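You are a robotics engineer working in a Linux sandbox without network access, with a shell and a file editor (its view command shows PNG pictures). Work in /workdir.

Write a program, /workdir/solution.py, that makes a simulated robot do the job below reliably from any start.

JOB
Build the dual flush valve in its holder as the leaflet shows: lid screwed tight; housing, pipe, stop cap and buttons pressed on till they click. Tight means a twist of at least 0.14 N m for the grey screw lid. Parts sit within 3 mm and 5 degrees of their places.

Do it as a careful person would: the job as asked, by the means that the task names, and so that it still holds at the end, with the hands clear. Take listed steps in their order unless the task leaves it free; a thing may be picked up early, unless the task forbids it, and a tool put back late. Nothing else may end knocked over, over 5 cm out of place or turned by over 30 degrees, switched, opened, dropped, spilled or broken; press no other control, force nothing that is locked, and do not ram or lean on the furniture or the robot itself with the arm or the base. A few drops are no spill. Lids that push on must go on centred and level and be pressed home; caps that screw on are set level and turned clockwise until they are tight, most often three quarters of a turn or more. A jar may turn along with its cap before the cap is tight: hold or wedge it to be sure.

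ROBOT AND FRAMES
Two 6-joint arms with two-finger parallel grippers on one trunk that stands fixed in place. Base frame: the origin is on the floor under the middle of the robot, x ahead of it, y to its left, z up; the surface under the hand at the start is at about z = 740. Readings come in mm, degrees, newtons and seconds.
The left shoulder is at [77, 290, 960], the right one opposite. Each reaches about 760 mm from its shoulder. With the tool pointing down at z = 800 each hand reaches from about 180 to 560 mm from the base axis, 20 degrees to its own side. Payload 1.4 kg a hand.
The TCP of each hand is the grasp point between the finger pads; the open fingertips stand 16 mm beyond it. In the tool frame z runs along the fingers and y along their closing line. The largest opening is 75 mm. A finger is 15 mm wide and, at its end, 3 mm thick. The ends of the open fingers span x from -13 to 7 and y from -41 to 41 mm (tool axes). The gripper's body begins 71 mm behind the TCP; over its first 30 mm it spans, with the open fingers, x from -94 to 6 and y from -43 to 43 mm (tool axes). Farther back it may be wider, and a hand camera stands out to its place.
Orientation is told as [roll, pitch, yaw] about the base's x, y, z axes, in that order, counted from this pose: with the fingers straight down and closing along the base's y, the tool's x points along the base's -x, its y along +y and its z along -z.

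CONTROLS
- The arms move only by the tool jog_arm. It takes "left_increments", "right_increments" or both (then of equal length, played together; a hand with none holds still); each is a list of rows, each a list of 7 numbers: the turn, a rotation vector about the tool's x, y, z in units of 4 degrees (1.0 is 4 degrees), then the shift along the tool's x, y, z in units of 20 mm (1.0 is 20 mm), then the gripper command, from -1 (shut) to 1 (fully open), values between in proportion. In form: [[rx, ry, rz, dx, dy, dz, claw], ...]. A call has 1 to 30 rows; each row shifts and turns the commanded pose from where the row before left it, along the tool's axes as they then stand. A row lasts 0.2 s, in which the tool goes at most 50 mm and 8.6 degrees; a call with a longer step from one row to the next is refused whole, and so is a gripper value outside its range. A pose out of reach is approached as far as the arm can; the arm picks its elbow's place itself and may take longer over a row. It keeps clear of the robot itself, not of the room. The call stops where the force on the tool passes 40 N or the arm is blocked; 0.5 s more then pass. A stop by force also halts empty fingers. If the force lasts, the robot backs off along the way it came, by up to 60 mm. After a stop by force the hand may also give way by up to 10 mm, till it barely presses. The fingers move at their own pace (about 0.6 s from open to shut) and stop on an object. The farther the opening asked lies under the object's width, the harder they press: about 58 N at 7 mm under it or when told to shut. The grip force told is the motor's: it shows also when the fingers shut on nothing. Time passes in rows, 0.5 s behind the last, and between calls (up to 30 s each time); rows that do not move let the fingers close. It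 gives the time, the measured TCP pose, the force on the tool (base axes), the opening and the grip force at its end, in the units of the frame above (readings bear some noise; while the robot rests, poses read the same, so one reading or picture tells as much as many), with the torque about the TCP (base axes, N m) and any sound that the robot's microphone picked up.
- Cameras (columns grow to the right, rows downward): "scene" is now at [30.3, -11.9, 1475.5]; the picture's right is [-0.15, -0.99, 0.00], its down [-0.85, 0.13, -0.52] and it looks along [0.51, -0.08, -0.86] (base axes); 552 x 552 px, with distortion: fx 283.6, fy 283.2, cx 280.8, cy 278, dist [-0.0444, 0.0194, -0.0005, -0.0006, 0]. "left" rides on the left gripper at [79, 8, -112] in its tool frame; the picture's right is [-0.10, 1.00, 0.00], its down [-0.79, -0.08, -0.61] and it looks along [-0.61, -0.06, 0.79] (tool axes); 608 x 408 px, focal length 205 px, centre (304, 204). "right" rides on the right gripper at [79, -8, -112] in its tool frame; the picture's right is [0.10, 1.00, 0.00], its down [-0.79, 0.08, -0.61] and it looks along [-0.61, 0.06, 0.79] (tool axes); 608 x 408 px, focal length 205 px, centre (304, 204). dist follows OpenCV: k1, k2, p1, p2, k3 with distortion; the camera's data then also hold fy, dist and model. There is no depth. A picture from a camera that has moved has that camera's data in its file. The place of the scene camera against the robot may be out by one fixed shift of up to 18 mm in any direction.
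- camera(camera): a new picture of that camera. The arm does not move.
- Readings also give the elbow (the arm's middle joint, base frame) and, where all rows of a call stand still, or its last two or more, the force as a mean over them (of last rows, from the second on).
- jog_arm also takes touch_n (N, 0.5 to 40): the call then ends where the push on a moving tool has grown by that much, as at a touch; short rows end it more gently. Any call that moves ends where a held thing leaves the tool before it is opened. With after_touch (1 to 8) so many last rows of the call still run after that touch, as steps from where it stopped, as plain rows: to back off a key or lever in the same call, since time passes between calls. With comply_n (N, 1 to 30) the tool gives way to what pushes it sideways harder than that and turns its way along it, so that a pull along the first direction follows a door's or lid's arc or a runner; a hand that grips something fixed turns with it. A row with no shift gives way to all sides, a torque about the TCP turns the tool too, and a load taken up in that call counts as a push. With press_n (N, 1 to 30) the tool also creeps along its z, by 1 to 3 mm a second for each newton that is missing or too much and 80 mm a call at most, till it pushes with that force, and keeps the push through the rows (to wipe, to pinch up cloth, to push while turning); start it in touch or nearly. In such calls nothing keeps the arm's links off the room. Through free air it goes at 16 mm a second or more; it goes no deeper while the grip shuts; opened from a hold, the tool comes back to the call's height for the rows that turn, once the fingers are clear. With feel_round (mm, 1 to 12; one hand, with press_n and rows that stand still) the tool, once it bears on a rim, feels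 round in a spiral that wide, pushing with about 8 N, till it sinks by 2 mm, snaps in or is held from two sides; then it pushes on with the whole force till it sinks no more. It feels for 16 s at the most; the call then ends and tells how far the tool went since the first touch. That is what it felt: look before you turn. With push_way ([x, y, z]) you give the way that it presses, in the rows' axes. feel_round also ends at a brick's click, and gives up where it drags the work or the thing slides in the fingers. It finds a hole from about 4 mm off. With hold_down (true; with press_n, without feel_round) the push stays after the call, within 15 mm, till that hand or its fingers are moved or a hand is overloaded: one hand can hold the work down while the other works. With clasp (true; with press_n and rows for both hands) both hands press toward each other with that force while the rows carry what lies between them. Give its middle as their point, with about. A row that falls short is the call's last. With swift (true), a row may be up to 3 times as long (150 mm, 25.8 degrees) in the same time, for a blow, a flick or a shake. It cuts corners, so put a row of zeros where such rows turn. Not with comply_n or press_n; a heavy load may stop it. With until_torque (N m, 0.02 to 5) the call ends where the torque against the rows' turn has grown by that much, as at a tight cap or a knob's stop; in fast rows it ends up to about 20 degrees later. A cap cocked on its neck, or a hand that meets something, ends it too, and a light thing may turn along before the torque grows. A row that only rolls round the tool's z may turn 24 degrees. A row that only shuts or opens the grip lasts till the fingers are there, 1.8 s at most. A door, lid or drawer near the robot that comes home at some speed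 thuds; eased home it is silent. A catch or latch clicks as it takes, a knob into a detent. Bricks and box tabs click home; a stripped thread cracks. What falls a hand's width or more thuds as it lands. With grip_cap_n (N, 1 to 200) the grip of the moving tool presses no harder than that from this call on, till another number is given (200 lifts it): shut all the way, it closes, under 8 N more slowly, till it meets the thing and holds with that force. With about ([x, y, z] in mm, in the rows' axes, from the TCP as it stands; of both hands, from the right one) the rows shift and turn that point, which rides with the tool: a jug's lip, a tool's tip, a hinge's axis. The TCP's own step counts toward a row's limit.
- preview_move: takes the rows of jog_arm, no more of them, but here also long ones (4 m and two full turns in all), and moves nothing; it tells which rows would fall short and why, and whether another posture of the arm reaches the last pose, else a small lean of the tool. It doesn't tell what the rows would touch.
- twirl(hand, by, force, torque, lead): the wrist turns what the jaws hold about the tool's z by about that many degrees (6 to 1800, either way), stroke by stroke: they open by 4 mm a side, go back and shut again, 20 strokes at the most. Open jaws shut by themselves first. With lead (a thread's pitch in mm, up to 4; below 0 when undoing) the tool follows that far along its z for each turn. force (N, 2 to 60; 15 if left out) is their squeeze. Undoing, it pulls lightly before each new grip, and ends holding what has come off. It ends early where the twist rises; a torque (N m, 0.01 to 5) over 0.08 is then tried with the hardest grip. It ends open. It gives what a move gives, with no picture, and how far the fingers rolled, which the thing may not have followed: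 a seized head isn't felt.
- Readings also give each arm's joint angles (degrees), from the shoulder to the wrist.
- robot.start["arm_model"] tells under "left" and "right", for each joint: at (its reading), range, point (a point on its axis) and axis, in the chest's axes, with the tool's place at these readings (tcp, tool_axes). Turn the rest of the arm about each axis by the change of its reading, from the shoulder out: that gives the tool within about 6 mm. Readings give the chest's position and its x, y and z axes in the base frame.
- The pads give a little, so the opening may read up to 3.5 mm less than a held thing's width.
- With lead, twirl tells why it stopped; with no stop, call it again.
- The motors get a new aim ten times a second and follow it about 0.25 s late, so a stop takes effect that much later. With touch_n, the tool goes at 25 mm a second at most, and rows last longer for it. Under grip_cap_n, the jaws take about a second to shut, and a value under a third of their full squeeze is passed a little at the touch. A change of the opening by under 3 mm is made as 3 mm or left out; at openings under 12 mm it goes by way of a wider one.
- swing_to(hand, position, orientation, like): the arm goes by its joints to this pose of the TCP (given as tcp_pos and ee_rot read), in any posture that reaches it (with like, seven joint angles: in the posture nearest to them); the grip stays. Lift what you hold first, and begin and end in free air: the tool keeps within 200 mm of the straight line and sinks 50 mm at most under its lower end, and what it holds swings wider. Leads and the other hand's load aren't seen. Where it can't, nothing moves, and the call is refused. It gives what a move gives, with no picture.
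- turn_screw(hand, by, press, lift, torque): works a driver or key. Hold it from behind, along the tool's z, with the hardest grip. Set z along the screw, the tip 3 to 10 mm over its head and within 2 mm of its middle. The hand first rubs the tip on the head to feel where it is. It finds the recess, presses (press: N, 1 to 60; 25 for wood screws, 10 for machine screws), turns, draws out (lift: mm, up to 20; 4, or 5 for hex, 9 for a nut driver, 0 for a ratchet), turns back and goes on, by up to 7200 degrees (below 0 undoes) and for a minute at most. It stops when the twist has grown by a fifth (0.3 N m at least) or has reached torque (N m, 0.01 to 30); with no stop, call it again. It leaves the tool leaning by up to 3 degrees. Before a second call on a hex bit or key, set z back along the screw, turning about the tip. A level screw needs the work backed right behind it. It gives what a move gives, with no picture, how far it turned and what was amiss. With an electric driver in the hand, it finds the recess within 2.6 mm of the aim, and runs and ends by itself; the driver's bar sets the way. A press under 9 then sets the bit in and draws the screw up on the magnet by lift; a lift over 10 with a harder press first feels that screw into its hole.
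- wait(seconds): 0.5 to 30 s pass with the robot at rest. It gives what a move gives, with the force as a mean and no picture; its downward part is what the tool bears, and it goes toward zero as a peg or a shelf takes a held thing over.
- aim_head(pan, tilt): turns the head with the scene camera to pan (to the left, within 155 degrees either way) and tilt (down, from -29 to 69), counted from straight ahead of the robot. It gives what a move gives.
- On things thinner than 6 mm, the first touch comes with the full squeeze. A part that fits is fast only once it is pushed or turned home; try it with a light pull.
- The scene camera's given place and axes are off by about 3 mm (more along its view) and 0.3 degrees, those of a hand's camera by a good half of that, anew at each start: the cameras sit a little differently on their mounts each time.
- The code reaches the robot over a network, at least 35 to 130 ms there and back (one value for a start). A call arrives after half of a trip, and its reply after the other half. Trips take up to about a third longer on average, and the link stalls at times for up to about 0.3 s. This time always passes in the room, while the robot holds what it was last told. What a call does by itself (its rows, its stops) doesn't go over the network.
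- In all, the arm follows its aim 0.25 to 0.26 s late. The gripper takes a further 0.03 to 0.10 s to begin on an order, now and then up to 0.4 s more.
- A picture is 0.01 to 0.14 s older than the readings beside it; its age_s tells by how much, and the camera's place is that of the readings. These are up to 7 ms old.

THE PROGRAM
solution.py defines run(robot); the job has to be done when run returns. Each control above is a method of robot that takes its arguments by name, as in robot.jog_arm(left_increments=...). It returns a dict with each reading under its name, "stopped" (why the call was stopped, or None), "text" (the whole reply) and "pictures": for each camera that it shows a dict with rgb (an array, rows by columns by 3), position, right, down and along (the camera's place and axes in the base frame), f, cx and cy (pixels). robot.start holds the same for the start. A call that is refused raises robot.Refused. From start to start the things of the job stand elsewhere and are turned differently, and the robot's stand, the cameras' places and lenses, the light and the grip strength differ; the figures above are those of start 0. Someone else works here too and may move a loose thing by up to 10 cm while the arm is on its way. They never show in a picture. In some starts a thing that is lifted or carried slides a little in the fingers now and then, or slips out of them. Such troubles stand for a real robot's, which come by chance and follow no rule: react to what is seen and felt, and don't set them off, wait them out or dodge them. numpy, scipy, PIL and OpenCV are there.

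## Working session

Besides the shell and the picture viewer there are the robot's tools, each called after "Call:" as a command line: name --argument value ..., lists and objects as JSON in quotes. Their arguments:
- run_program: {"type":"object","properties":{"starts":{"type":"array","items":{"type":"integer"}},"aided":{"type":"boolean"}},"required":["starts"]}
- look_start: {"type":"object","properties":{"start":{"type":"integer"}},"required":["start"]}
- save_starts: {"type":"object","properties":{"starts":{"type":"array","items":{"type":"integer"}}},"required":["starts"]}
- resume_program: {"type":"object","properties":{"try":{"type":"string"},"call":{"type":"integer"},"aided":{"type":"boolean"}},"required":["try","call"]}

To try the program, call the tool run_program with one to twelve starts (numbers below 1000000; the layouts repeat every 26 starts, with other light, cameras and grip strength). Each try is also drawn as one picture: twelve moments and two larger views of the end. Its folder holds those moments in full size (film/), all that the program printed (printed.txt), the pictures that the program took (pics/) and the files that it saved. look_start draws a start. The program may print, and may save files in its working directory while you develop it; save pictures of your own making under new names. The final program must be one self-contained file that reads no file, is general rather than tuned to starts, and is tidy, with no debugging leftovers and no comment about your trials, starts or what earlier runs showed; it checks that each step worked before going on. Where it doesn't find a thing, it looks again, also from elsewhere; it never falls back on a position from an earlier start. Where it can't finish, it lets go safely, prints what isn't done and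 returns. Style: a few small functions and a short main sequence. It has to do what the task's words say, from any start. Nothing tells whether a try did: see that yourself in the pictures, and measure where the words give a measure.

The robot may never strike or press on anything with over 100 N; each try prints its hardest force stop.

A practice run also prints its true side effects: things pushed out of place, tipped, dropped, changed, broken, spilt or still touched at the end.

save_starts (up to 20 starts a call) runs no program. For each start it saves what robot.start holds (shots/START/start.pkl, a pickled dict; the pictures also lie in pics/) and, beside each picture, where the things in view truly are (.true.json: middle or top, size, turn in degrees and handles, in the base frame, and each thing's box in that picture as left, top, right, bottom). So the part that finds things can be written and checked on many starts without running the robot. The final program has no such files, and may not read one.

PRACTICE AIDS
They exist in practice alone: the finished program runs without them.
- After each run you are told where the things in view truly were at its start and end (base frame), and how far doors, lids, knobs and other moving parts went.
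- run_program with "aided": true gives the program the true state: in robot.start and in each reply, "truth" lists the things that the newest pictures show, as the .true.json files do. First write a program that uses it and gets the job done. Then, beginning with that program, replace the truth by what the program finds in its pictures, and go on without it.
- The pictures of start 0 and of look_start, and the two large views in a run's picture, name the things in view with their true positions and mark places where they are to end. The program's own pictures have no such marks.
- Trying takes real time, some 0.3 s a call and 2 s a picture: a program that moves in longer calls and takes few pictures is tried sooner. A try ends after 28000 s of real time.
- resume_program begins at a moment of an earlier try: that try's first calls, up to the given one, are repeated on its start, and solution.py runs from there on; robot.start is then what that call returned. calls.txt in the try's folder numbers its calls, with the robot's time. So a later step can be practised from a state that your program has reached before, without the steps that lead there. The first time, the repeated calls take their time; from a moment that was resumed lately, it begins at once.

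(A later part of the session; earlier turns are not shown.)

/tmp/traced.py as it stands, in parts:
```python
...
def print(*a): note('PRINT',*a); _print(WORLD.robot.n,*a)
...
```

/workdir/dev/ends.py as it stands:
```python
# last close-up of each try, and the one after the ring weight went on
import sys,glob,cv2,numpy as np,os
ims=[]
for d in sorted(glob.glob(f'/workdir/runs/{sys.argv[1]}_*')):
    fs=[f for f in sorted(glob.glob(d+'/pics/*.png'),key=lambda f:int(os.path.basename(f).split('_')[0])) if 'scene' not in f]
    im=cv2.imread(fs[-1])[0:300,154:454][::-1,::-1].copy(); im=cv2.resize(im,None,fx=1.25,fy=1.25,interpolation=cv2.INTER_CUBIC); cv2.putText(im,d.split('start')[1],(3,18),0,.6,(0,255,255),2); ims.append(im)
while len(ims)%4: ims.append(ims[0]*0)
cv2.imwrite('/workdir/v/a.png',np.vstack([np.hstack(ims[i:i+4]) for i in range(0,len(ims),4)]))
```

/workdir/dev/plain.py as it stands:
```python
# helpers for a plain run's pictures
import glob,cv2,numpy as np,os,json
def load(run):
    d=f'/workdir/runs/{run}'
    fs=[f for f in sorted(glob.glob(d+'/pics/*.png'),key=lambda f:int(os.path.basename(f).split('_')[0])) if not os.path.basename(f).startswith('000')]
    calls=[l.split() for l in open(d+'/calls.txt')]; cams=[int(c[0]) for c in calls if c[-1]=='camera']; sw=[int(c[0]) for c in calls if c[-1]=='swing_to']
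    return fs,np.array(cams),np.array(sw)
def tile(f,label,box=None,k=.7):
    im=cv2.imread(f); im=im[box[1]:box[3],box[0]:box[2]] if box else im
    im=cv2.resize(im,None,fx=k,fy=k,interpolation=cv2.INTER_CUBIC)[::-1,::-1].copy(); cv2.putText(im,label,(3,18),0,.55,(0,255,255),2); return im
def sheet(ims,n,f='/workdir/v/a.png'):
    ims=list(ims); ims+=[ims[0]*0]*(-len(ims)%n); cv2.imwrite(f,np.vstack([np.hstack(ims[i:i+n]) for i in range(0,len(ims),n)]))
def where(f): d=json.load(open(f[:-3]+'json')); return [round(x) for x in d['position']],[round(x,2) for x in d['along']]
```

```bash
cd /workdir && cat src/g_world.py && cat src/b_parts.py; tail -60 runs/046_start157/calls.txt
```

```text
# ---------------------------------------------------------------- finding and following the parts

SEEN, FOUND = 0.45, 0.65  # least scores of a fit that confirms a part's pose, and of one that finds it anew
GRID = stack(*np.meshgrid(np.arange(100.0, 900, 5), np.arange(-750.0, 750, 5), indexing='ij'), TABLE)

# How far a part may have moved unseen: degrees about x, y, z, then mm along them.
PUSHED = [0.1, 0.1, 8, 7, 7, 0.1]  # on the table
TIPPED = [10, 10, 8, 4, 4, 4]      # as it fell
SLID = [1, 8, 1, 3, 0.2, 5]        # in the fingers
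SUNK = [1, 3, 1, 1, 0.2, 4]        # in the fingers, along its own length
STUCK = [3, 3, 2, 1, 1, 14]        # on its way home
SCREWED = [1, 1, 60, 1, 1, 4]      # on its thread

# Tilt and roll at which a part rests on its side, or leans on something.
LYING = {SEAT: [(112.6, -77.6), (112.6, 77.6)], TUBE: [(97, 0)], HOUSING: [(90, 0), (90, 30), (90, 60)],
         PIPE: [(90, 0), (78, 0), (66, 0)], **dict.fromkeys((BLUE, GREEN, CAP), [(90, 0)])}


def resting(part, tilt, roll=0.0, height=0.0):
    """The part's pose on the table at this tilt, with its middle over the origin."""
    T = pitched(tilt) @ at(yaw=roll)
    middle = apply(T, part.shape.middle) if tilt % 180 else np.zeros(3)
    lowest = apply(T, part.shape.rows[:, :3])[:, 2].min() - 0.4 if tilt else 0
    return at(-middle[0], -middle[1], TABLE + height - lowest) @ T


def likely_poses(part, dropped):
    """The ways in which the part may stand or lie: as it is laid out, and also as it may fall."""
    heights = {{WASHER: 16, PIPE: 8}.get(part, 0)} | ({0} if dropped else set())
    standing = [resting(part, 0, yaw, z) for yaw in range(0, max(part.symmetry, 1), 15) for z in heights]
    lying = LYING.get(part, []) if dropped or part in (HOUSING, TUBE) else []
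    return standing + [at(yaw=yaw) @ resting(part, *way) for way in lying for yaw in range(0, 360, 15)]


def lookalikes(body):
    """Other poses in which a resting part may look much the same: turned about its axis or end for end."""
    ends = [body.T, turned(body.T, 180, body.centre)] if body.part.symmetry else []
    rolls = {HOUSING: np.arange(0, 90, 22.5), LID: range(0, 180, 30)}.get(body.part, (0,))
    return [T @ at(yaw=roll) for T in ends for roll in rolls][1:]


def swung(body):
    """Poses of a held part that has swung far round between the pads."""
    pads = body.arm.pads
    return pads @ pitched(np.r_[-60:0:15, 15:61:15]) @ inv(pads) @ body.T


class World:
    """The two arms and all that is believed about the things on the table."""

    def __init__(self, robot):
        self.robot, self.kalman = robot, Filter()
        self.arms = [Arm(robot, self.kalman, name) for name in ('left', 'right')]
        self.bodies = {part: Body(self.kalman, part) for part in [HOLDER] + STEPS}
        self.bare = np.zeros(GRID.shape[:2], np.float32)
        self.peg_board = np.zeros((0, 3))
        self.holder_way = np.zeros(3)
        for arm in self.arms:
            self.align_camera(arm, Picture(robot.start['pictures'][arm.name], arm))
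        gripper_depth.cache_clear()

    def align_camera(self, arm, picture):
        """Finds from the fingers' outline how the camera sits on its mount."""
        picture.depth[:], frame = 1e4, arm.mount.own().inverse()
        fit = picture.fit(Part('fingers', 'black', FingerOutline(arm.gap), 360), frame.T, self.kalman.spread(frame), ())
        if fit and fit.score > SEEN:
            self.kalman.update(frame, fit.info, fit.pull)

    def known(self):
        return sorted((body for body in self.bodies.values() if body.known), key=lambda body: -body.shape.reach)

    def others(self, but, camera):
        """What may hide something from the camera, with its pose in the camera's frame."""
        shapes = [(other.shape, other.T) for other in self.known() if other not in but] + [(TRUNK, np.eye(4))]
        return [(shape, inv(camera) @ T) for shape, T in shapes]

    def shoot(self, arm):
        arm.refresh()
        return Picture(self.robot.camera(camera=arm.name)['pictures'][arm.name], arm)

    def fit(self, arm, picture, body, T, doubt=(0,) * 6):
        """Fits a known body from the guess T, with this doubt on top of the filter's own."""
        camera = arm.camera()
        cov = self.kalman.spread(camera.inverse() @ body.frame()) + body.roughness + body.noise(T, doubt)
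        return picture.fit(body.part, inv(camera.T) @ T, cov, self.others([body], camera.T))

    def reconsider(self, arm, picture, body, doubt):
        """Moves the body to another pose if the picture clearly favours that."""
        def score_after(score, guesses, doubt, gain):
            fits = [self.fit(arm, picture, body, T, doubt) for T in guesses if score + gain < 1]
            best = max(filter(None, fits), key=lambda fit: fit.score, default=None)
            if not best or best.score < max(FOUND - 0.1, score + gain):
                return score
            body.move(arm.camera().T @ best.T, doubt)
            return best.score

        fit = self.fit(arm, picture, body, body.T)
        score = fit.score if fit else 0
        if doubt is not SLID or fit and score < FOUND:
            score = score_after(score, [body.T], doubt, 0.15)
        if doubt is SLID and fit and not self.is_at_rim(body):
            score = score_after(score, at(z=-np.arange(10, 0.3 * body.shape.high[2], 10)) @ body.T, SUNK, 0.08)
        edge_on = angle_between(arm.camera().T[:3, 3] - body.centre, UP) > 68 and body.shape.high[2] < 30
        if doubt is PUSHED and not edge_on:
            score_after(score, lookalikes(body), doubt, 0.06)
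        if doubt is SLID and fit and score < SEEN:
            score_after(score, swung(body), doubt, 0.2)

    def track(self, arm, picture, body, doubt):
        """Follows a known body. Returns its score, or None if it is out of view or, like the held washer, deformed."""
        if length(body.centre - arm.camera().T[:3, 3]) > 300 + 8 * body.shape.reach or body.arm and body.part is WASHER:
            return None
        if doubt:
            self.reconsider(arm, picture, body, doubt)
        fit = self.fit(arm, picture, body, body.T)
        if fit and fit.score > SEEN:
            frame = arm.camera().inverse() @ body.frame()
            sight = apply(frame.T, body.shape.middle)
            blur = (1.2 if body.arm or body.part.colour == 'chrome' else 0.3) / picture.focal / body.shape.size
            depth = np.r_[0, 0, 0, sight @ frame.T[:3, :3]] * length(sight) * blur
            self.kalman.update(frame, fit.info, fit.pull, body.roughness + np.outer(depth, depth))
        return fit and fit.score

    def candidates(self, picture, camera, body, poses):
        """The few poses on the table that best suit the colours: the part's own inside, the table's all round.

        Pixels that show another, surely known part count as table."""
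        part, found, view = body.part, [], inv(camera)
        where = GRID[length(GRID - camera[:3, 3]) < 380 + 6 * body.shape.reach]
        sure = [other for other in self.known() if other is not body and (other.mounted or other.score > 0.75)]
        taken = picture.cover((other.shape, view @ other.T) for other in sure)
        tint = picture.tint(part.colour) * (picture.depth > 1e3) * (1 - 0.7 * taken)
        wood = np.max([picture.tint('wood'), 0.5 * (picture.depth < 1e3), 0.7 * taken], axis=0).astype(np.float32)
        for T in poses:
            inside = apply(T, picture.coloured(part, T)[:48])
            spots = where - [0, 0, TABLE]
            for count in (3, 10):
                chance = sample(tint, picture.project(apply(view, spots[:, None] + inside[:count]))).mean(1)
                spots = spots[chance > 0.45]
            if not len(spots):
                continue
            ways = at(yaw=np.arange(0, 360, 22.5))[:, :3, 0]
            around = inside[(inside @ ways.T).argmax(0)] + 9 * ways
            clear = sample(wood, picture.project(apply(view, spots[:, None] + around))).mean(1)
            score = sample(tint, picture.project(apply(view, spots[:, None] + inside))).mean(1) + 0.7 * clear
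            score[(part.colour == 'chrome') & (clear < 0.5)] = 0
            found += [(score[i], at(*spots[i]) @ T) for i in np.argsort(-score)[:12]]
        best = []
        for score, T in sorted(found, key=lambda item: -item[0]):
            marks = apply(T, part.shape.cloud[:12])
            if score > 0.9 and all(length(marks - other).mean() > 4 + 0.15 * part.shape.reach for other, _ in best):
                best.append((marks, T))
            if len(best) == 6:
                break
        return [T for _, T in best]

    def rivals(self, body, T):
        """The bodies that this one would overlap at T."""
        cloud = apply(T, body.shape.cloud[:150])
        return [other for other in self.known() if other is not body
                and length(other.centre - cloud.mean(0)) < other.shape.reach + body.shape.reach
                and (other.shape.distance(apply(inv(other.T), cloud)) < 1).mean() > 0.1]

    def find(self, arm, picture, body, guesses, least, slack=(0,) * 6):
        """Fits the part from each guess, and takes the best fit if it proves more than `least`."""
        camera = arm.camera()
        doubt = np.sqrt(np.diag(self.kalman.spread(camera)))
        best = (least, None, None)
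        for T in guesses:
            rivals = [] if self.is_over_home(body, T) else self.rivals(body, T)
            sight = apply(T, body.shape.middle) - camera.T[:3, 3]
            ray = np.r_[0, 0, 0, sight @ T[:3, :3] / sight[2] * min(doubt[3:].max(), 3 + 5 * doubt[:3].max())]
            cov = body.noise(T, np.hypot(slack, [0.7 * doubt[:3].max()] * 2 + [7, 4, 4, 1])) + np.outer(ray, ray)
            cov[2, 2] += 100 * (body.part is HOUSING)
            fit = picture.fit(body.part, inv(camera.T) @ T, cov, self.others([body] + rivals, camera.T))
            if not fit or body.part.colour == 'chrome' and angle_between(inv(fit.T)[:3, 3], UP) > 66:
                continue  # edge on, chrome looks like any straight edge
            if fit.proof > max([best[0]] + [other.score + 0.05 + other.mounted for other in rivals]):
                best = (fit.proof, fit, T, rivals)
        if best[1] is None:
            return False
        body.score, fit, T, rivals = best
        for other in rivals:
            other.forget()
        body.put(T, np.hypot(slack, [0.3, 0.3, 10, 50, 50, 0.4]))
        body.loosen_roll()
        self.kalman.update(camera.inverse() @ body.frame(), fit.info, fit.pull, 0.05 * np.eye(6))
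        return True

    def home(self, part):
        return self.bodies[part.base].T @ part.place

    def is_over_home(self, body, T, within=12):
        ready = body.part.base and self.bodies[body.part.base].mounted
        return ready and length((T - self.home(body.part))[:2, 3]) < within

    def is_at_rim(self, body):
        return self.is_over_home(body, body.T) and (body.T - self.home(body.part))[2, 3] < body.part.snug + 12

    def search(self, arm, picture, body):
        """Searches the picture for a part. One that was lost may also lie askew, or hang on its way home.

        Every third attempt takes it to lie askew. Buttons are not sought on the lid, whose rim looks like one."""
        part, lost, least = body.part, body.lost_at is not None, max(FOUND, body.score + 0.03)
        guesses = self.candidates(picture, arm.camera().T, body, likely_poses(part, lost))
        if not (lost and body.attempt % 3 == 2) and self.find(arm, picture, body, guesses, least):
            self.find(arm, picture, body, lookalikes(body), body.score)
        elif lost and not body.known:
            if self.is_over_home(body, body.lost_at, 60) and part.base is not LID:
                guesses += list(at(z=np.arange(0, part.entry + 6, 8)) @ self.home(part))
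            self.find(arm, picture, body, guesses, least, TIPPED)

    def orient_holder(self, arm, picture, holder):
        """The holder looks much the same end for end, so the evidence of all pictures is summed."""
        fits = [self.fit(arm, picture, holder, holder.T @ at(yaw=yaw)) for yaw in (0, 180)]
        if all(fits):
            self.holder_way += (fits[0].score - fits[1].score) * holder.T[:3, 0]
        if self.holder_way @ holder.T[:3, 0] < 0:
            holder.move(holder.T @ at(yaw=180), np.zeros(6))

    def orient(self, arm, picture, body):
        """Checks how a nearly round part is turned. Its details count for little in the whole, and are fitted alone."""
        (details, rest, yaws), camera = DETAILS[body.part], arm.camera().T
        guesses, cov = body.T @ at(yaw=np.array(yaws)), np.diag(np.square([0.4, 0.4, 2.5, 0.4, 0.4, 0.4]))
        others = self.others([body], camera) + [(rest, inv(camera) @ body.T)]
        fits = [picture.fit(details, inv(camera) @ T, cov, others) for T in guesses]
        scores = [fit.score for fit in fits] if all(fits) else [0]
        if max(scores) > scores[0] + 0.12:
            body.move(guesses[np.argmax(scores)], np.zeros(6))
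            body.loosen_roll()

    def shows_stems(self, arm, lid):
        """Whether the loose lid is seen from near and steeply enough."""
        sight = arm.camera().T[:3, 3] - lid.centre
        return angle_between(sight, UP) + length(sight) / 25 < 78 and not self.is_over_home(lid, lid.T)

    def map_table(self, arm, picture):
        points = apply(inv(arm.camera().T), GRID)
        near = picture.in_view(points) & (length(points) < 550)
        self.bare = np.maximum(self.bare, near * sample(picture.tint('wood', 2), picture.project(points)))

    def look(self, arm, seek=(), doubts=None):
        """Takes a picture, follows what is known and searches for the bodies in `seek`. Returns the scores."""
        picture = self.shoot(arm)
        scores = {body: self.track(arm, picture, body, (doubts or {}).get(body)) for body in self.known()}
        for body in seek:
            self.search(arm, picture, body)
        holder, housing, lid = (self.bodies[part] for part in (HOLDER, HOUSING, LID))
        if holder.known and not holder.mounted:
            self.orient_holder(arm, picture, holder)
        if housing.arm is arm:
            self.orient(arm, picture, housing)
        if lid.known and self.shows_stems(arm, lid):
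            self.orient(arm, picture, lid)
        self.map_table(arm, picture)
        return scores
# ---------------------------------------------------------------- the valve

@dataclass
class Grip:
    """The fingers close across the upright line through (x, 0), and reach down to z."""
    z: float
    width: float
    x: float = 0.0
    yaws: tuple = None
    cost: float = 0.0


@dataclass(eq=False)
class Part:
    name: str
    colour: str
    shape: Shape
    symmetry: int = 0         # smallest turn after which it looks the same; 0 for a round part
    base: 'Part' = None       # what it is mounted on
    place: np.ndarray = None  # its pose on that base
    entry: float = 0.0        # height over its place at which it begins to fit
    snug: float = 0.0         # height over its place at which it meets its last tight fit
    release: tuple = (0,)     # heights over its place at which it may be let go
    clicks: bool = False
    grips: tuple = ()
    squeeze: float = 30.0

    @property
    def inside(self):
        """Height over its place under which it surely is in its last tight fit."""
        return max(0.6 * self.snug - 1.2, 3.6) if self.clicks else max(self.snug - 3.3, self.release[0] + 1.9)


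POSTS = [box(26.4, 28.2, -5.9, 5.9, 16.2, 44, 0.1, yaw) for yaw in (45, 135, 225, 315)]  # between the windows
STEMS = [box(x - 3, x + 3, -6.8, 6.8, 14.6, 22.5) for x in (-8.9, 14.2)]                 # under the buttons

HOLDER = Part('holder', 'black', Shape(
    box(-80, 80, -50, 50, 0, 4.8, 1), Round(30.1, 4.8, 24.8, 20.3, bevel=0.8), box(-54.2, -39.9, -8, 8, 4.8, 25, 0.8),
    box(36.6, 56, -22.5, -14.6, 4.8, 35.6, 1), box(36.6, 56, 14.6, 22.5, 4.8, 35.6, 1),
    box(36.6, 56, -14.6, 14.6, 4.8, 24.8, 0.8),
    *[Round(3.9, 4.8, 6.2, x=x, y=y) for x in (-68, 68) for y in (-38, 38)]), 360)
SEAT = Part('valve seat', 'white', Shape(
    Round(19.9, 0, 17.1), Round(30.1, 17.1, 22), Round(26.1, 22, 29, bevel=1), Round(11.2, 29, 32, bevel=1),
    Round(4.1, 32, 77, bevel=1.5), box(-55, -28, -8, 8, 17.5, 22), Round(6.1, 22, 57, x=-48),
    Round(3, 57, 115.6, x=-48, bevel=1.5), Round(14, 17.1, 36.4, 11.5, x=47), box(28, 35.5, -11, 11, 17.5, 22)),
    360, HOLDER, at(z=8.5), 16.3, 16.3, grips=(Grip(46, 8), Grip(58, 8, cost=0.5)))
WASHER = Part('seal washer', 'red', Shape(Round(22, 0, 4, 11.4, bevel=0.7)),
              0, SEAT, at(z=29), 48, 3, (5,), grips=(Grip(-3, 43), Grip(1.5, 43, cost=9)), squeeze=4)
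TUBE = Part('lift tube', 'grey', Shape(Round(21.3, 0, 2.8), Round(9.9, 2.8, 96, bevel=2), Round(14.5, 23.5, 28.3)),
            0, SEAT, at(z=33), 44, 44, (0, 10, 20), grips=(Grip(45, 20), Grip(68, 20, cost=0.5)))
BLUE = Part('blue float', 'blue', Shape(Round(21.9, 0, 29.2, 10.4, bevel=1.8)),
            0, TUBE, at(z=28), 68, 68, (0, 20, 40), grips=(Grip(10, 44),))
RING = Part('ring weight', 'chrome', Shape(Round(17.1, 0, 8.9, 10.7, bevel=0.7)),
            0, TUBE, at(z=58), 38, 38, (0, 10, 20), grips=(Grip(2, 34),))
HOUSING = Part('housing', 'white', Shape(
    Round(28.6, 0, 16.2, 26.8), Round(28.6, 44, 97, 26.8), Round(28.6, 83.7, 89.7, 27.9, bevel=0),
    Round(28.6, 97, 100, 23.4), Round(24.9, 100, 113.7, 23.4), *POSTS),
    90, SEAT, at(z=22), 107, 7, (0,), True, (Grip(72, 57), Grip(52, 57, cost=0.5)), 60)
GREEN = Part('green float', 'green', Shape(Round(14.8, 0, 27.2, 3.2, bevel=1.6)),
             0, SEAT, at(x=-48, z=57), 59, 59, (0, 20, 40), grips=(Grip(11, 30),))
CAP = Part('stop cap', 'yellow', Shape(Round(8, 0, 13, bevel=1.5)),
           0, SEAT, at(x=-48, z=106.5), 9, 9, (0,), True, (Grip(3, 16),), 60)
PIPE = Part('overflow pipe', 'black', Shape(Round(10.5, 0, 119.7, 8.6, bevel=0.7)),
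            0, SEAT, at(x=47, z=22.5), 14, 14, (0,), True, (Grip(75, 21), Grip(100, 21, cost=0.5)), 60)
LID = Part('screw lid', 'grey', Shape(Round(28.8, 0, 14.6), Round(28.1, 14.6, 17.9, 24.8), *STEMS),
           360, HOUSING, at(z=103.5), 10, 10, (6,), grips=(Grip(4, 57.5),))
SMALL = Part('small button', 'chrome', Shape(
    segment(23.9, 6.4, 7.7, 15.5), Round(1.9, 15, 15.55, x=14, bevel=0)),
    360, LID, at(z=14.6), 8, 8, (0,), True, (Grip(6.5, 17.5, 15.2, (90, 270)),), 60)
LARGE = Part('large button', 'chrome', Shape(
    segment(24, -3.1, 7.8, 15.6), Round(4.2, 15, 15.65, x=8.7, bevel=0)),
    360, LID, at(z=14.6, yaw=180), 8, 8, (0,), True,
    (Grip(6.5, 48, 2.5, (0, 180)), Grip(6.5, 27, 10.5, (90, 270))), 60)
STEPS = [SEAT, WASHER, TUBE, BLUE, RING, HOUSING, GREEN, CAP, PIPE, LID, SMALL, LARGE]

# For two nearly round parts: the details that show how they are turned, the rest, and the turns that look alike.
DETAILS = {
    HOUSING: (Part('posts', 'white', Shape(*POSTS), 90), Shape(*HOUSING.shape.solids[:2]), (0, -23, 23, 45)),
    LID: (Part('stems', 'grey', Shape(*STEMS), 360), Shape(*LID.shape.solids[:2]), (0, 180))}

PEG_BOARD = Shape(
    box(-27, 143, -32, 32, 0, 8), box(-14, 14, -14, 14, 8, 16), Round(5, 8, 34, x=57), Round(8, 8, 34, x=113))
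569 1243.9 s jog_arm
570 1246.5 s jog_arm
571 1249.1 s jog_arm
572 1249.2 s camera
573 1250.9 s jog_arm
574 1253.0 s jog_arm
575 1253.1 s camera
576 1260.5 s jog_arm
577 1263.0 s jog_arm
578 1263.1 s camera
579 1266.3 s jog_arm
580 1266.4 s camera
581 1269.5 s jog_arm
582 1272.1 s jog_arm
583 1274.7 s jog_arm
584 1274.8 s camera
585 1277.9 s jog_arm
586 1280.5 s jog_arm
587 1280.6 s camera
588 1282.5 s jog_arm
589 1283.7 s jog_arm
590 1283.8 s camera
591 1287.1 s jog_arm
592 1289.8 s jog_arm
593 1292.4 s jog_arm
594 1295.0 s jog_arm
595 1297.7 s jog_arm
596 1300.3 s jog_arm
597 1302.9 s jog_arm
598 1305.6 s jog_arm
599 1308.2 s jog_arm
600 1308.3 s camera
601 1311.6 s jog_arm
602 1314.2 s jog_arm
603 1316.8 s jog_arm
604 1319.5 s jog_arm
605 1322.1 s jog_arm
606 1324.7 s jog_arm
607 1327.3 s jog_arm
608 1330.0 s jog_arm
609 1332.6 s jog_arm
610 1332.7 s camera
611 1336.0 s jog_arm
612 1338.7 s jog_arm
613 1341.3 s jog_arm
614 1341.4 s camera
615 1343.0 s jog_arm
616 1345.0 s jog_arm
617 1346.1 s jog_arm
618 1347.2 s jog_arm
619 1348.3 s jog_arm
620 1349.4 s jog_arm
621 1350.5 s jog_arm
622 1351.6 s jog_arm
623 1352.7 s jog_arm
624 1353.8 s jog_arm
625 1354.9 s jog_arm
626 1356.0 s jog_arm
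627 1357.1 s jog_arm
628 1363.1 s jog_arm
```

```bash
cd /workdir && ls runs/046_start157 runs/046_start157/film | head -40; python - <<'E'
import sys; sys.path.insert(0,'dev')
from plain import *
fs,cams,sw=load('046_start157')
print(len(fs),len(cams),cams[-22:],sw[-6:])
ims=[]
for f,c in list(zip(fs,cams))[-12:]:
    print(c,where(f))
    ims.append(tile(f,str(c),(104,0,504,330),1.0))
sheet(ims,4)
E
```

```text
runs/046_start157:
calls.txt
film
film.png
pics
printed.txt
solution.py

runs/046_start157/film:
00_0s.png
01_62s.png
02_109s.png
03_169s.png
04_218s.png
05_306s.png
06_381s.png
07_588s.png
08_726s.png
09_998s.png
10_1168s.png
11_1363s.png
148 148 [531 534 537 539 541 545 548 551 557 559 562 568 572 575 578 580 584 587
 590 600 610 614] [488 493 498 499 523 556]
562 ([576, 136, 828], [0.35, 0.92, -0.18])
568 ([576, 139, 815], [0.34, 0.92, -0.18])
572 ([577, 137, 797], [0.34, 0.92, -0.18])
575 ([577, 138, 831], [0.33, 0.93, -0.17])
578 ([441, 95, 971], [-0.0, -0.99, -0.14])
580 ([445, 96, 960], [-0.02, -0.99, -0.13])
584 ([449, 97, 950], [-0.03, -0.99, -0.13])
587 ([450, 97, 954], [-0.04, -0.99, -0.13])
590 ([450, 96, 944], [-0.04, -0.99, -0.12])
600 ([452, 96, 929], [-0.05, -1.0, 0.02])
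610 ([452, 97, 949], [-0.05, -1.0, 0.0])
614 ([451, 98, 934], [-0.05, -0.99, 0.14])
```

View /workdir/v/a.png

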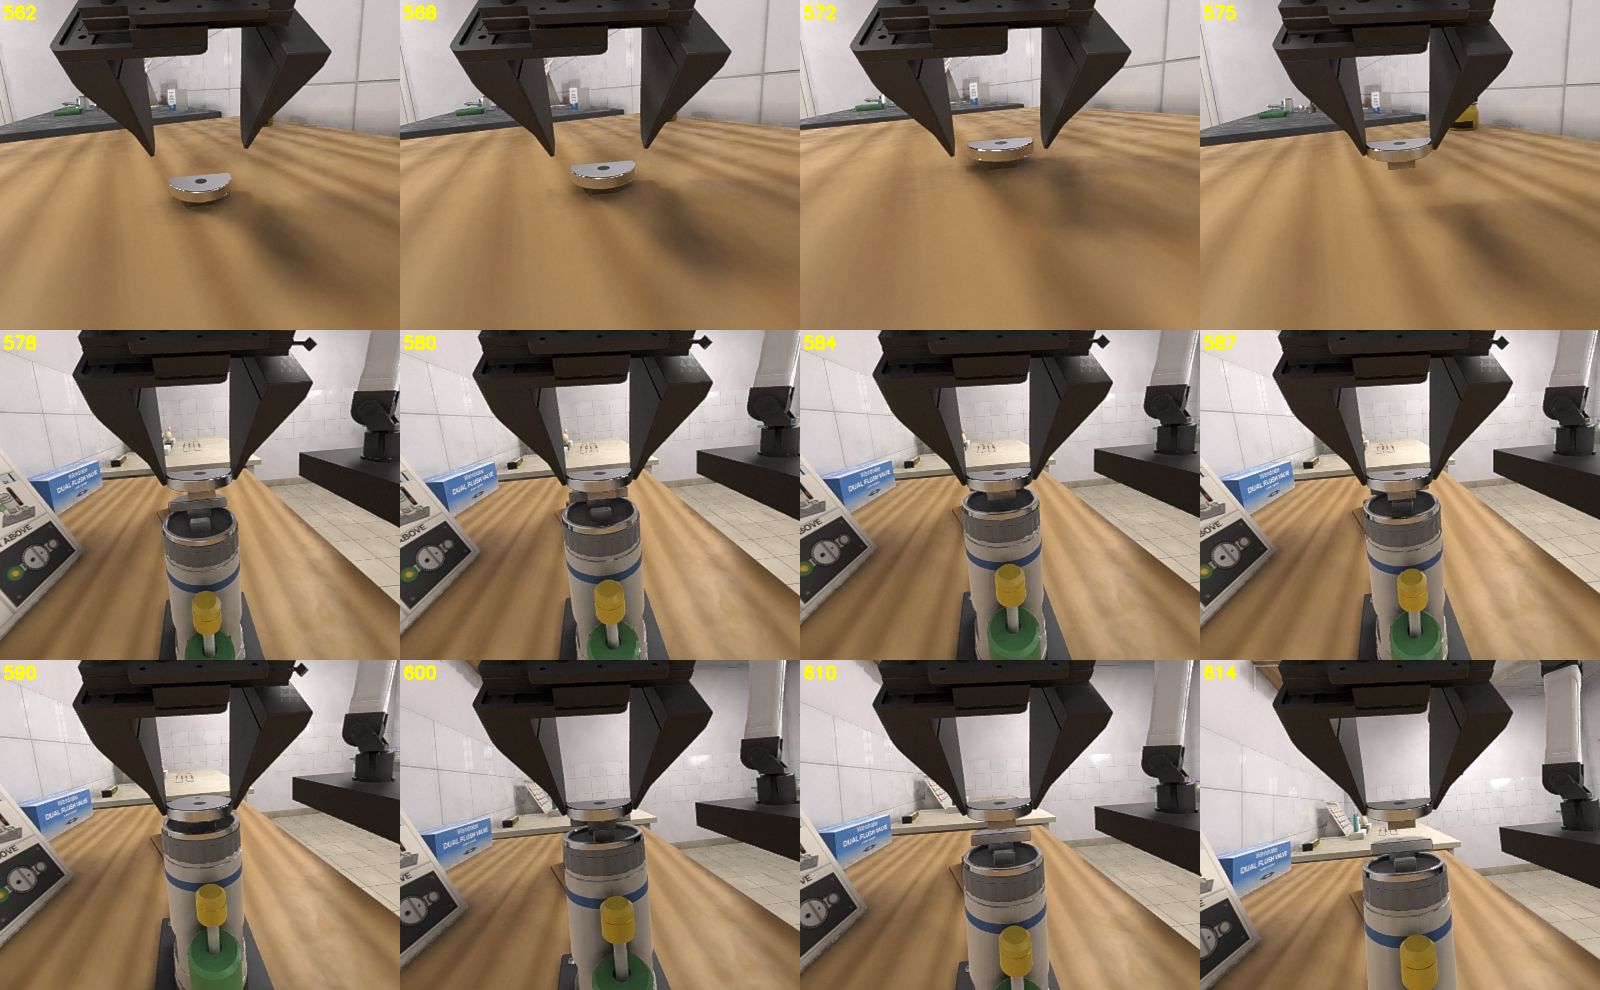

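```bash
cd /workdir && python dev/ends.py 046 && cp v/a.png v/b.png && python - <<'E'
import sys; sys.path.insert(0,'dev')
from plain import *
fs,cams,sw=load('046_start158')
print(len(fs),len(cams),sw)
calls=[l.split() for l in open('runs/046_start158/calls.txt')]
t=[float(c[1]) for c in calls]
for s in sw:
    i=[int(c[0]) for c in calls].index(s); print(s,[ (c[0],round(t[j]-t[j-1],1),c[-1][:4]) for j,c in enumerate(calls) if i-3<=j<=i+1])
E
```

```text
153 153 [ 60  84  90 145 174 221 243 275 298 320 355 390 422 451 475 485 495 505
 515 525 535 545 550 555 594 624]
60 [('57', 2.0, 'jog_'), ('58', 1.5, 'jog_'), ('59', 1.2, 'jog_'), ('60', 0.9, 'swin'), ('61', 0.1, 'came')]
84 [('81', 0.1, 'came'), ('82', 3.3, 'jog_'), ('83', 1.3, 'jog_'), ('84', 0.8, 'swin'), ('85', 2.7, 'jog_')]
90 [('87', 2.7, 'jog_'), ('88', 2.0, 'jog_'), ('89', 1.3, 'jog_'), ('90', 0.8, 'swin'), ('91', 0.2, 'came')]
145 [('142', 2.1, 'jog_'), ('143', 1.4, 'jog_'), ('144', 1.3, 'jog_'), ('145', 0.8, 'swin'), ('146', 0.1, 'came')]
174 [('171', 2.0, 'jog_'), ('172', 1.5, 'jog_'), ('173', 1.0, 'jog_'), ('174', 0.8, 'swin'), ('175', 0.2, 'came')]
221 [('218', 0.1, 'came'), ('219', 2.6, 'jog_'), ('220', 1.2, 'jog_'), ('221', 0.9, 'swin'), ('222', 0.1, 'came')]
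243 [('240', 2.6, 'jog_'), ('241', 2.7, 'jog_'), ('242', 1.7, 'jog_'), ('243', 0.8, 'swin'), ('244', 2.0, 'jog_')]
275 [('272', 3.6, 'jog_'), ('273', 2.1, 'jog_'), ('274', 1.2, 'jog_'), ('275', 0.9, 'swin'), ('276', 0.1, 'came')]
298 [('295', 6.1, 'jog_'), ('296', 0.1, 'came'), ('297', 17.1, 'jog_'), ('298', 1.1, 'swin'), ('299', 1.1, 'jog_')]
320 [('317', 2.7, 'jog_'), ('318', 2.6, 'jog_'), ('319', 1.2, 'jog_'), ('320', 0.9, 'swin'), ('321', 2.0, 'jog_')]
355 [('352', 2.1, 'jog_'), ('353', 1.4, 'jog_'), ('354', 1.3, 'jog_'), ('355', 0.8, 'swin'), ('356', 0.1, 'came')]
390 [('387', 3.6, 'jog_'), ('388', 1.9, 'jog_'), ('389', 1.2, 'jog_'), ('390', 0.9, 'swin'), ('391', 0.1, 'came')]
422 [('419', 3.6, 'jog_'), ('420', 1.9, 'jog_'), ('421', 1.2, 'jog_'), ('422', 0.9, 'swin'), ('423', 0.1, 'came')]
451 [('448', 2.0, 'jog_'), ('449', 1.5, 'jog_'), ('450', 1.2, 'jog_'), ('451', 0.9, 'swin'), ('452', 0.1, 'came')]
475 [('472', 1.3, 'jog_'), ('473', 1.2, 'jog_'), ('474', 1.3, 'jog_'), ('475', 0.8, 'swin'), ('476', 3.5, 'jog_')]
485 [('482', 1.2, 'jog_'), ('483', 1.3, 'jog_'), ('484', 1.2, 'jog_'), ('485', 0.8, 'swin'), ('486', 3.5, 'jog_')]
495 [('492', 1.3, 'jog_'), ('493', 1.2, 'jog_'), ('494', 1.2, 'jog_'), ('495', 0.9, 'swin'), ('496', 3.4, 'jog_')]
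505 [('502', 1.2, 'jog_'), ('503', 1.3, 'jog_'), ('504', 1.2, 'jog_'), ('505', 0.9, 'swin'), ('506', 3.5, 'jog_')]
515 [('512', 1.3, 'jog_'), ('513', 1.2, 'jog_'), ('514', 1.3, 'jog_'), ('515', 0.8, 'swin'), ('516', 3.5, 'jog_')]
525 [('522', 1.2, 'jog_'), ('523', 1.3, 'jog_'), ('524', 1.2, 'jog_'), ('525', 0.8, 'swin'), ('526', 3.5, 'jog_')]
535 [('532', 1.2, 'jog_'), ('533', 1.3, 'jog_'), ('534', 1.0, 'jog_'), ('535', 0.8, 'swin'), ('536', 3.5, 'jog_')]
545 [('542', 1.3, 'jog_'), ('543', 1.3, 'jog_'), ('544', 1.2, 'jog_'), ('545', 0.9, 'swin'), ('546', 3.4, 'jog_')]
550 [('547', 2.1, 'jog_'), ('548', 1.4, 'jog_'), ('549', 1.2, 'jog_'), ('550', 0.9, 'swin'), ('551', 1.2, 'jog_')]
555 [('552', 2.3, 'jog_'), ('553', 1.4, 'jog_'), ('554', 1.2, 'jog_'), ('555', 0.9, 'swin'), ('556', 1.2, 'jog_')]
594 [('591', 3.7, 'jog_'), ('592', 1.8, 'jog_'), ('593', 1.3, 'jog_'), ('594', 0.8, 'swin'), ('595', 0.1, 'came')]
624 [('621', 3.7, 'jog_'), ('622', 1.8, 'jog_'), ('623', 1.1, 'jog_'), ('624', 0.8, 'swin'), ('625', 0.2, 'came')]
```

View /workdir/v/b.png

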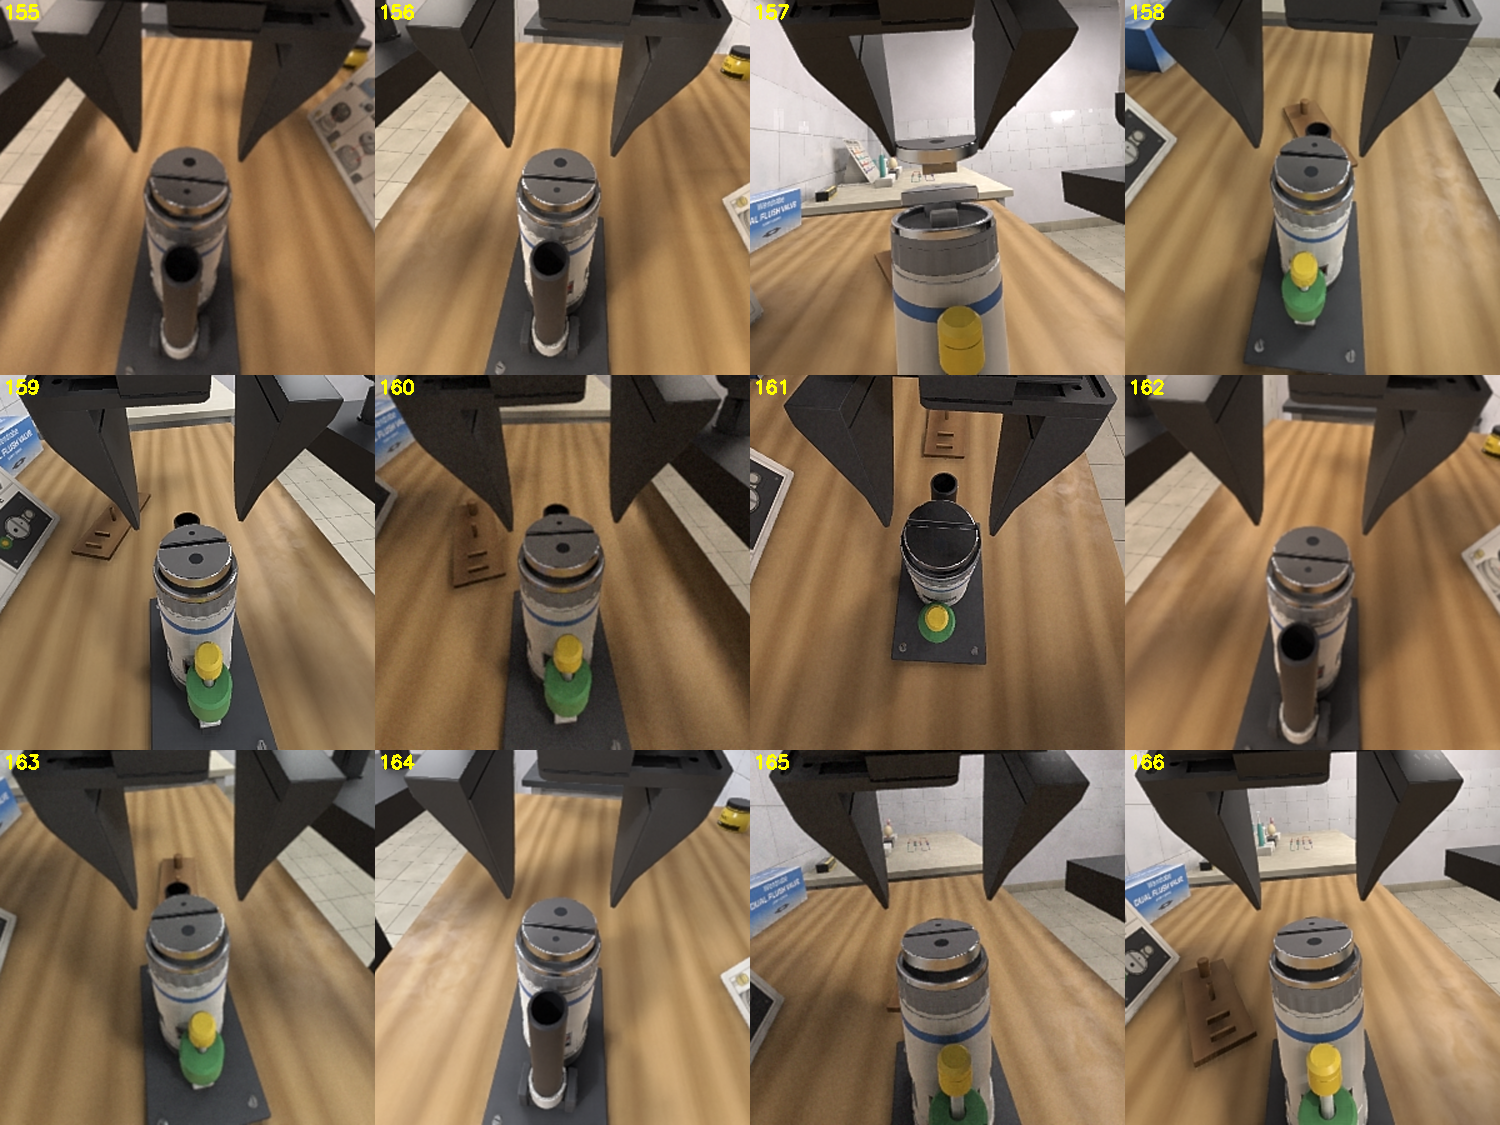

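```bash
cd /workdir && python - <<'E'
import sys; sys.path.insert(0,'dev')
from plain import *
fs,cams,sw=load('046_start158')
ims=[]
for f,c in zip(fs,cams):
    if 278<=c<=325:
        print(c,f.split('/')[-1],where(f))
        ims.append(tile(f,str(c),None,.65))
sheet(ims,4)
E
sed -n 285,305p runs/046_start158/calls.txt; ls runs/046_start158/film
```

```text
278 317_right.png ([375, -216, 1093], [0.52, 0.52, -0.68])
280 319_right.png ([628, -454, 926], [-0.12, 0.56, -0.82])
291 331_right.png ([629, -441, 881], [-0.21, 0.56, -0.8])
296 336_right.png ([472, -344, 986], [0.8, -0.06, -0.6])
302 343_right.png ([459, -427, 806], [0.93, 0.33, -0.13])
306 347_right.png ([468, -430, 802], [0.93, 0.35, -0.08])
309 350_right.png ([470, -430, 786], [0.93, 0.36, -0.07])
312 353_right.png ([468, -430, 817], [0.93, 0.37, -0.07])
315 357_right.png ([406, -30, 819], [0.15, 0.99, -0.03])
325 367_left.png ([412, 116, 936], [0.15, -0.04, -0.99])
285 713.1 s jog_arm
286 715.8 s jog_arm
287 718.4 s jog_arm
288 721.1 s jog_arm
289 723.7 s jog_arm
290 726.4 s jog_arm
291 726.5 s camera
292 728.1 s jog_arm
293 729.3 s jog_arm
294 731.4 s jog_arm
295 737.5 s jog_arm
296 737.6 s camera
297 754.7 s jog_arm
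298 755.8 s swing_to
299 756.9 s jog_arm
300 758.1 s jog_arm
301 768.2 s jog_arm
302 768.3 s camera
303 770.0 s jog_arm
304 772.9 s jog_arm
305 775.6 s jog_arm
00_0s.png
01_71s.png
02_121s.png
03_184s.png
04_261s.png
05_328s.png
06_454s.png
07_574s.png
08_795s.png
09_1094s.png
10_1214s.png
11_1395s.png
```

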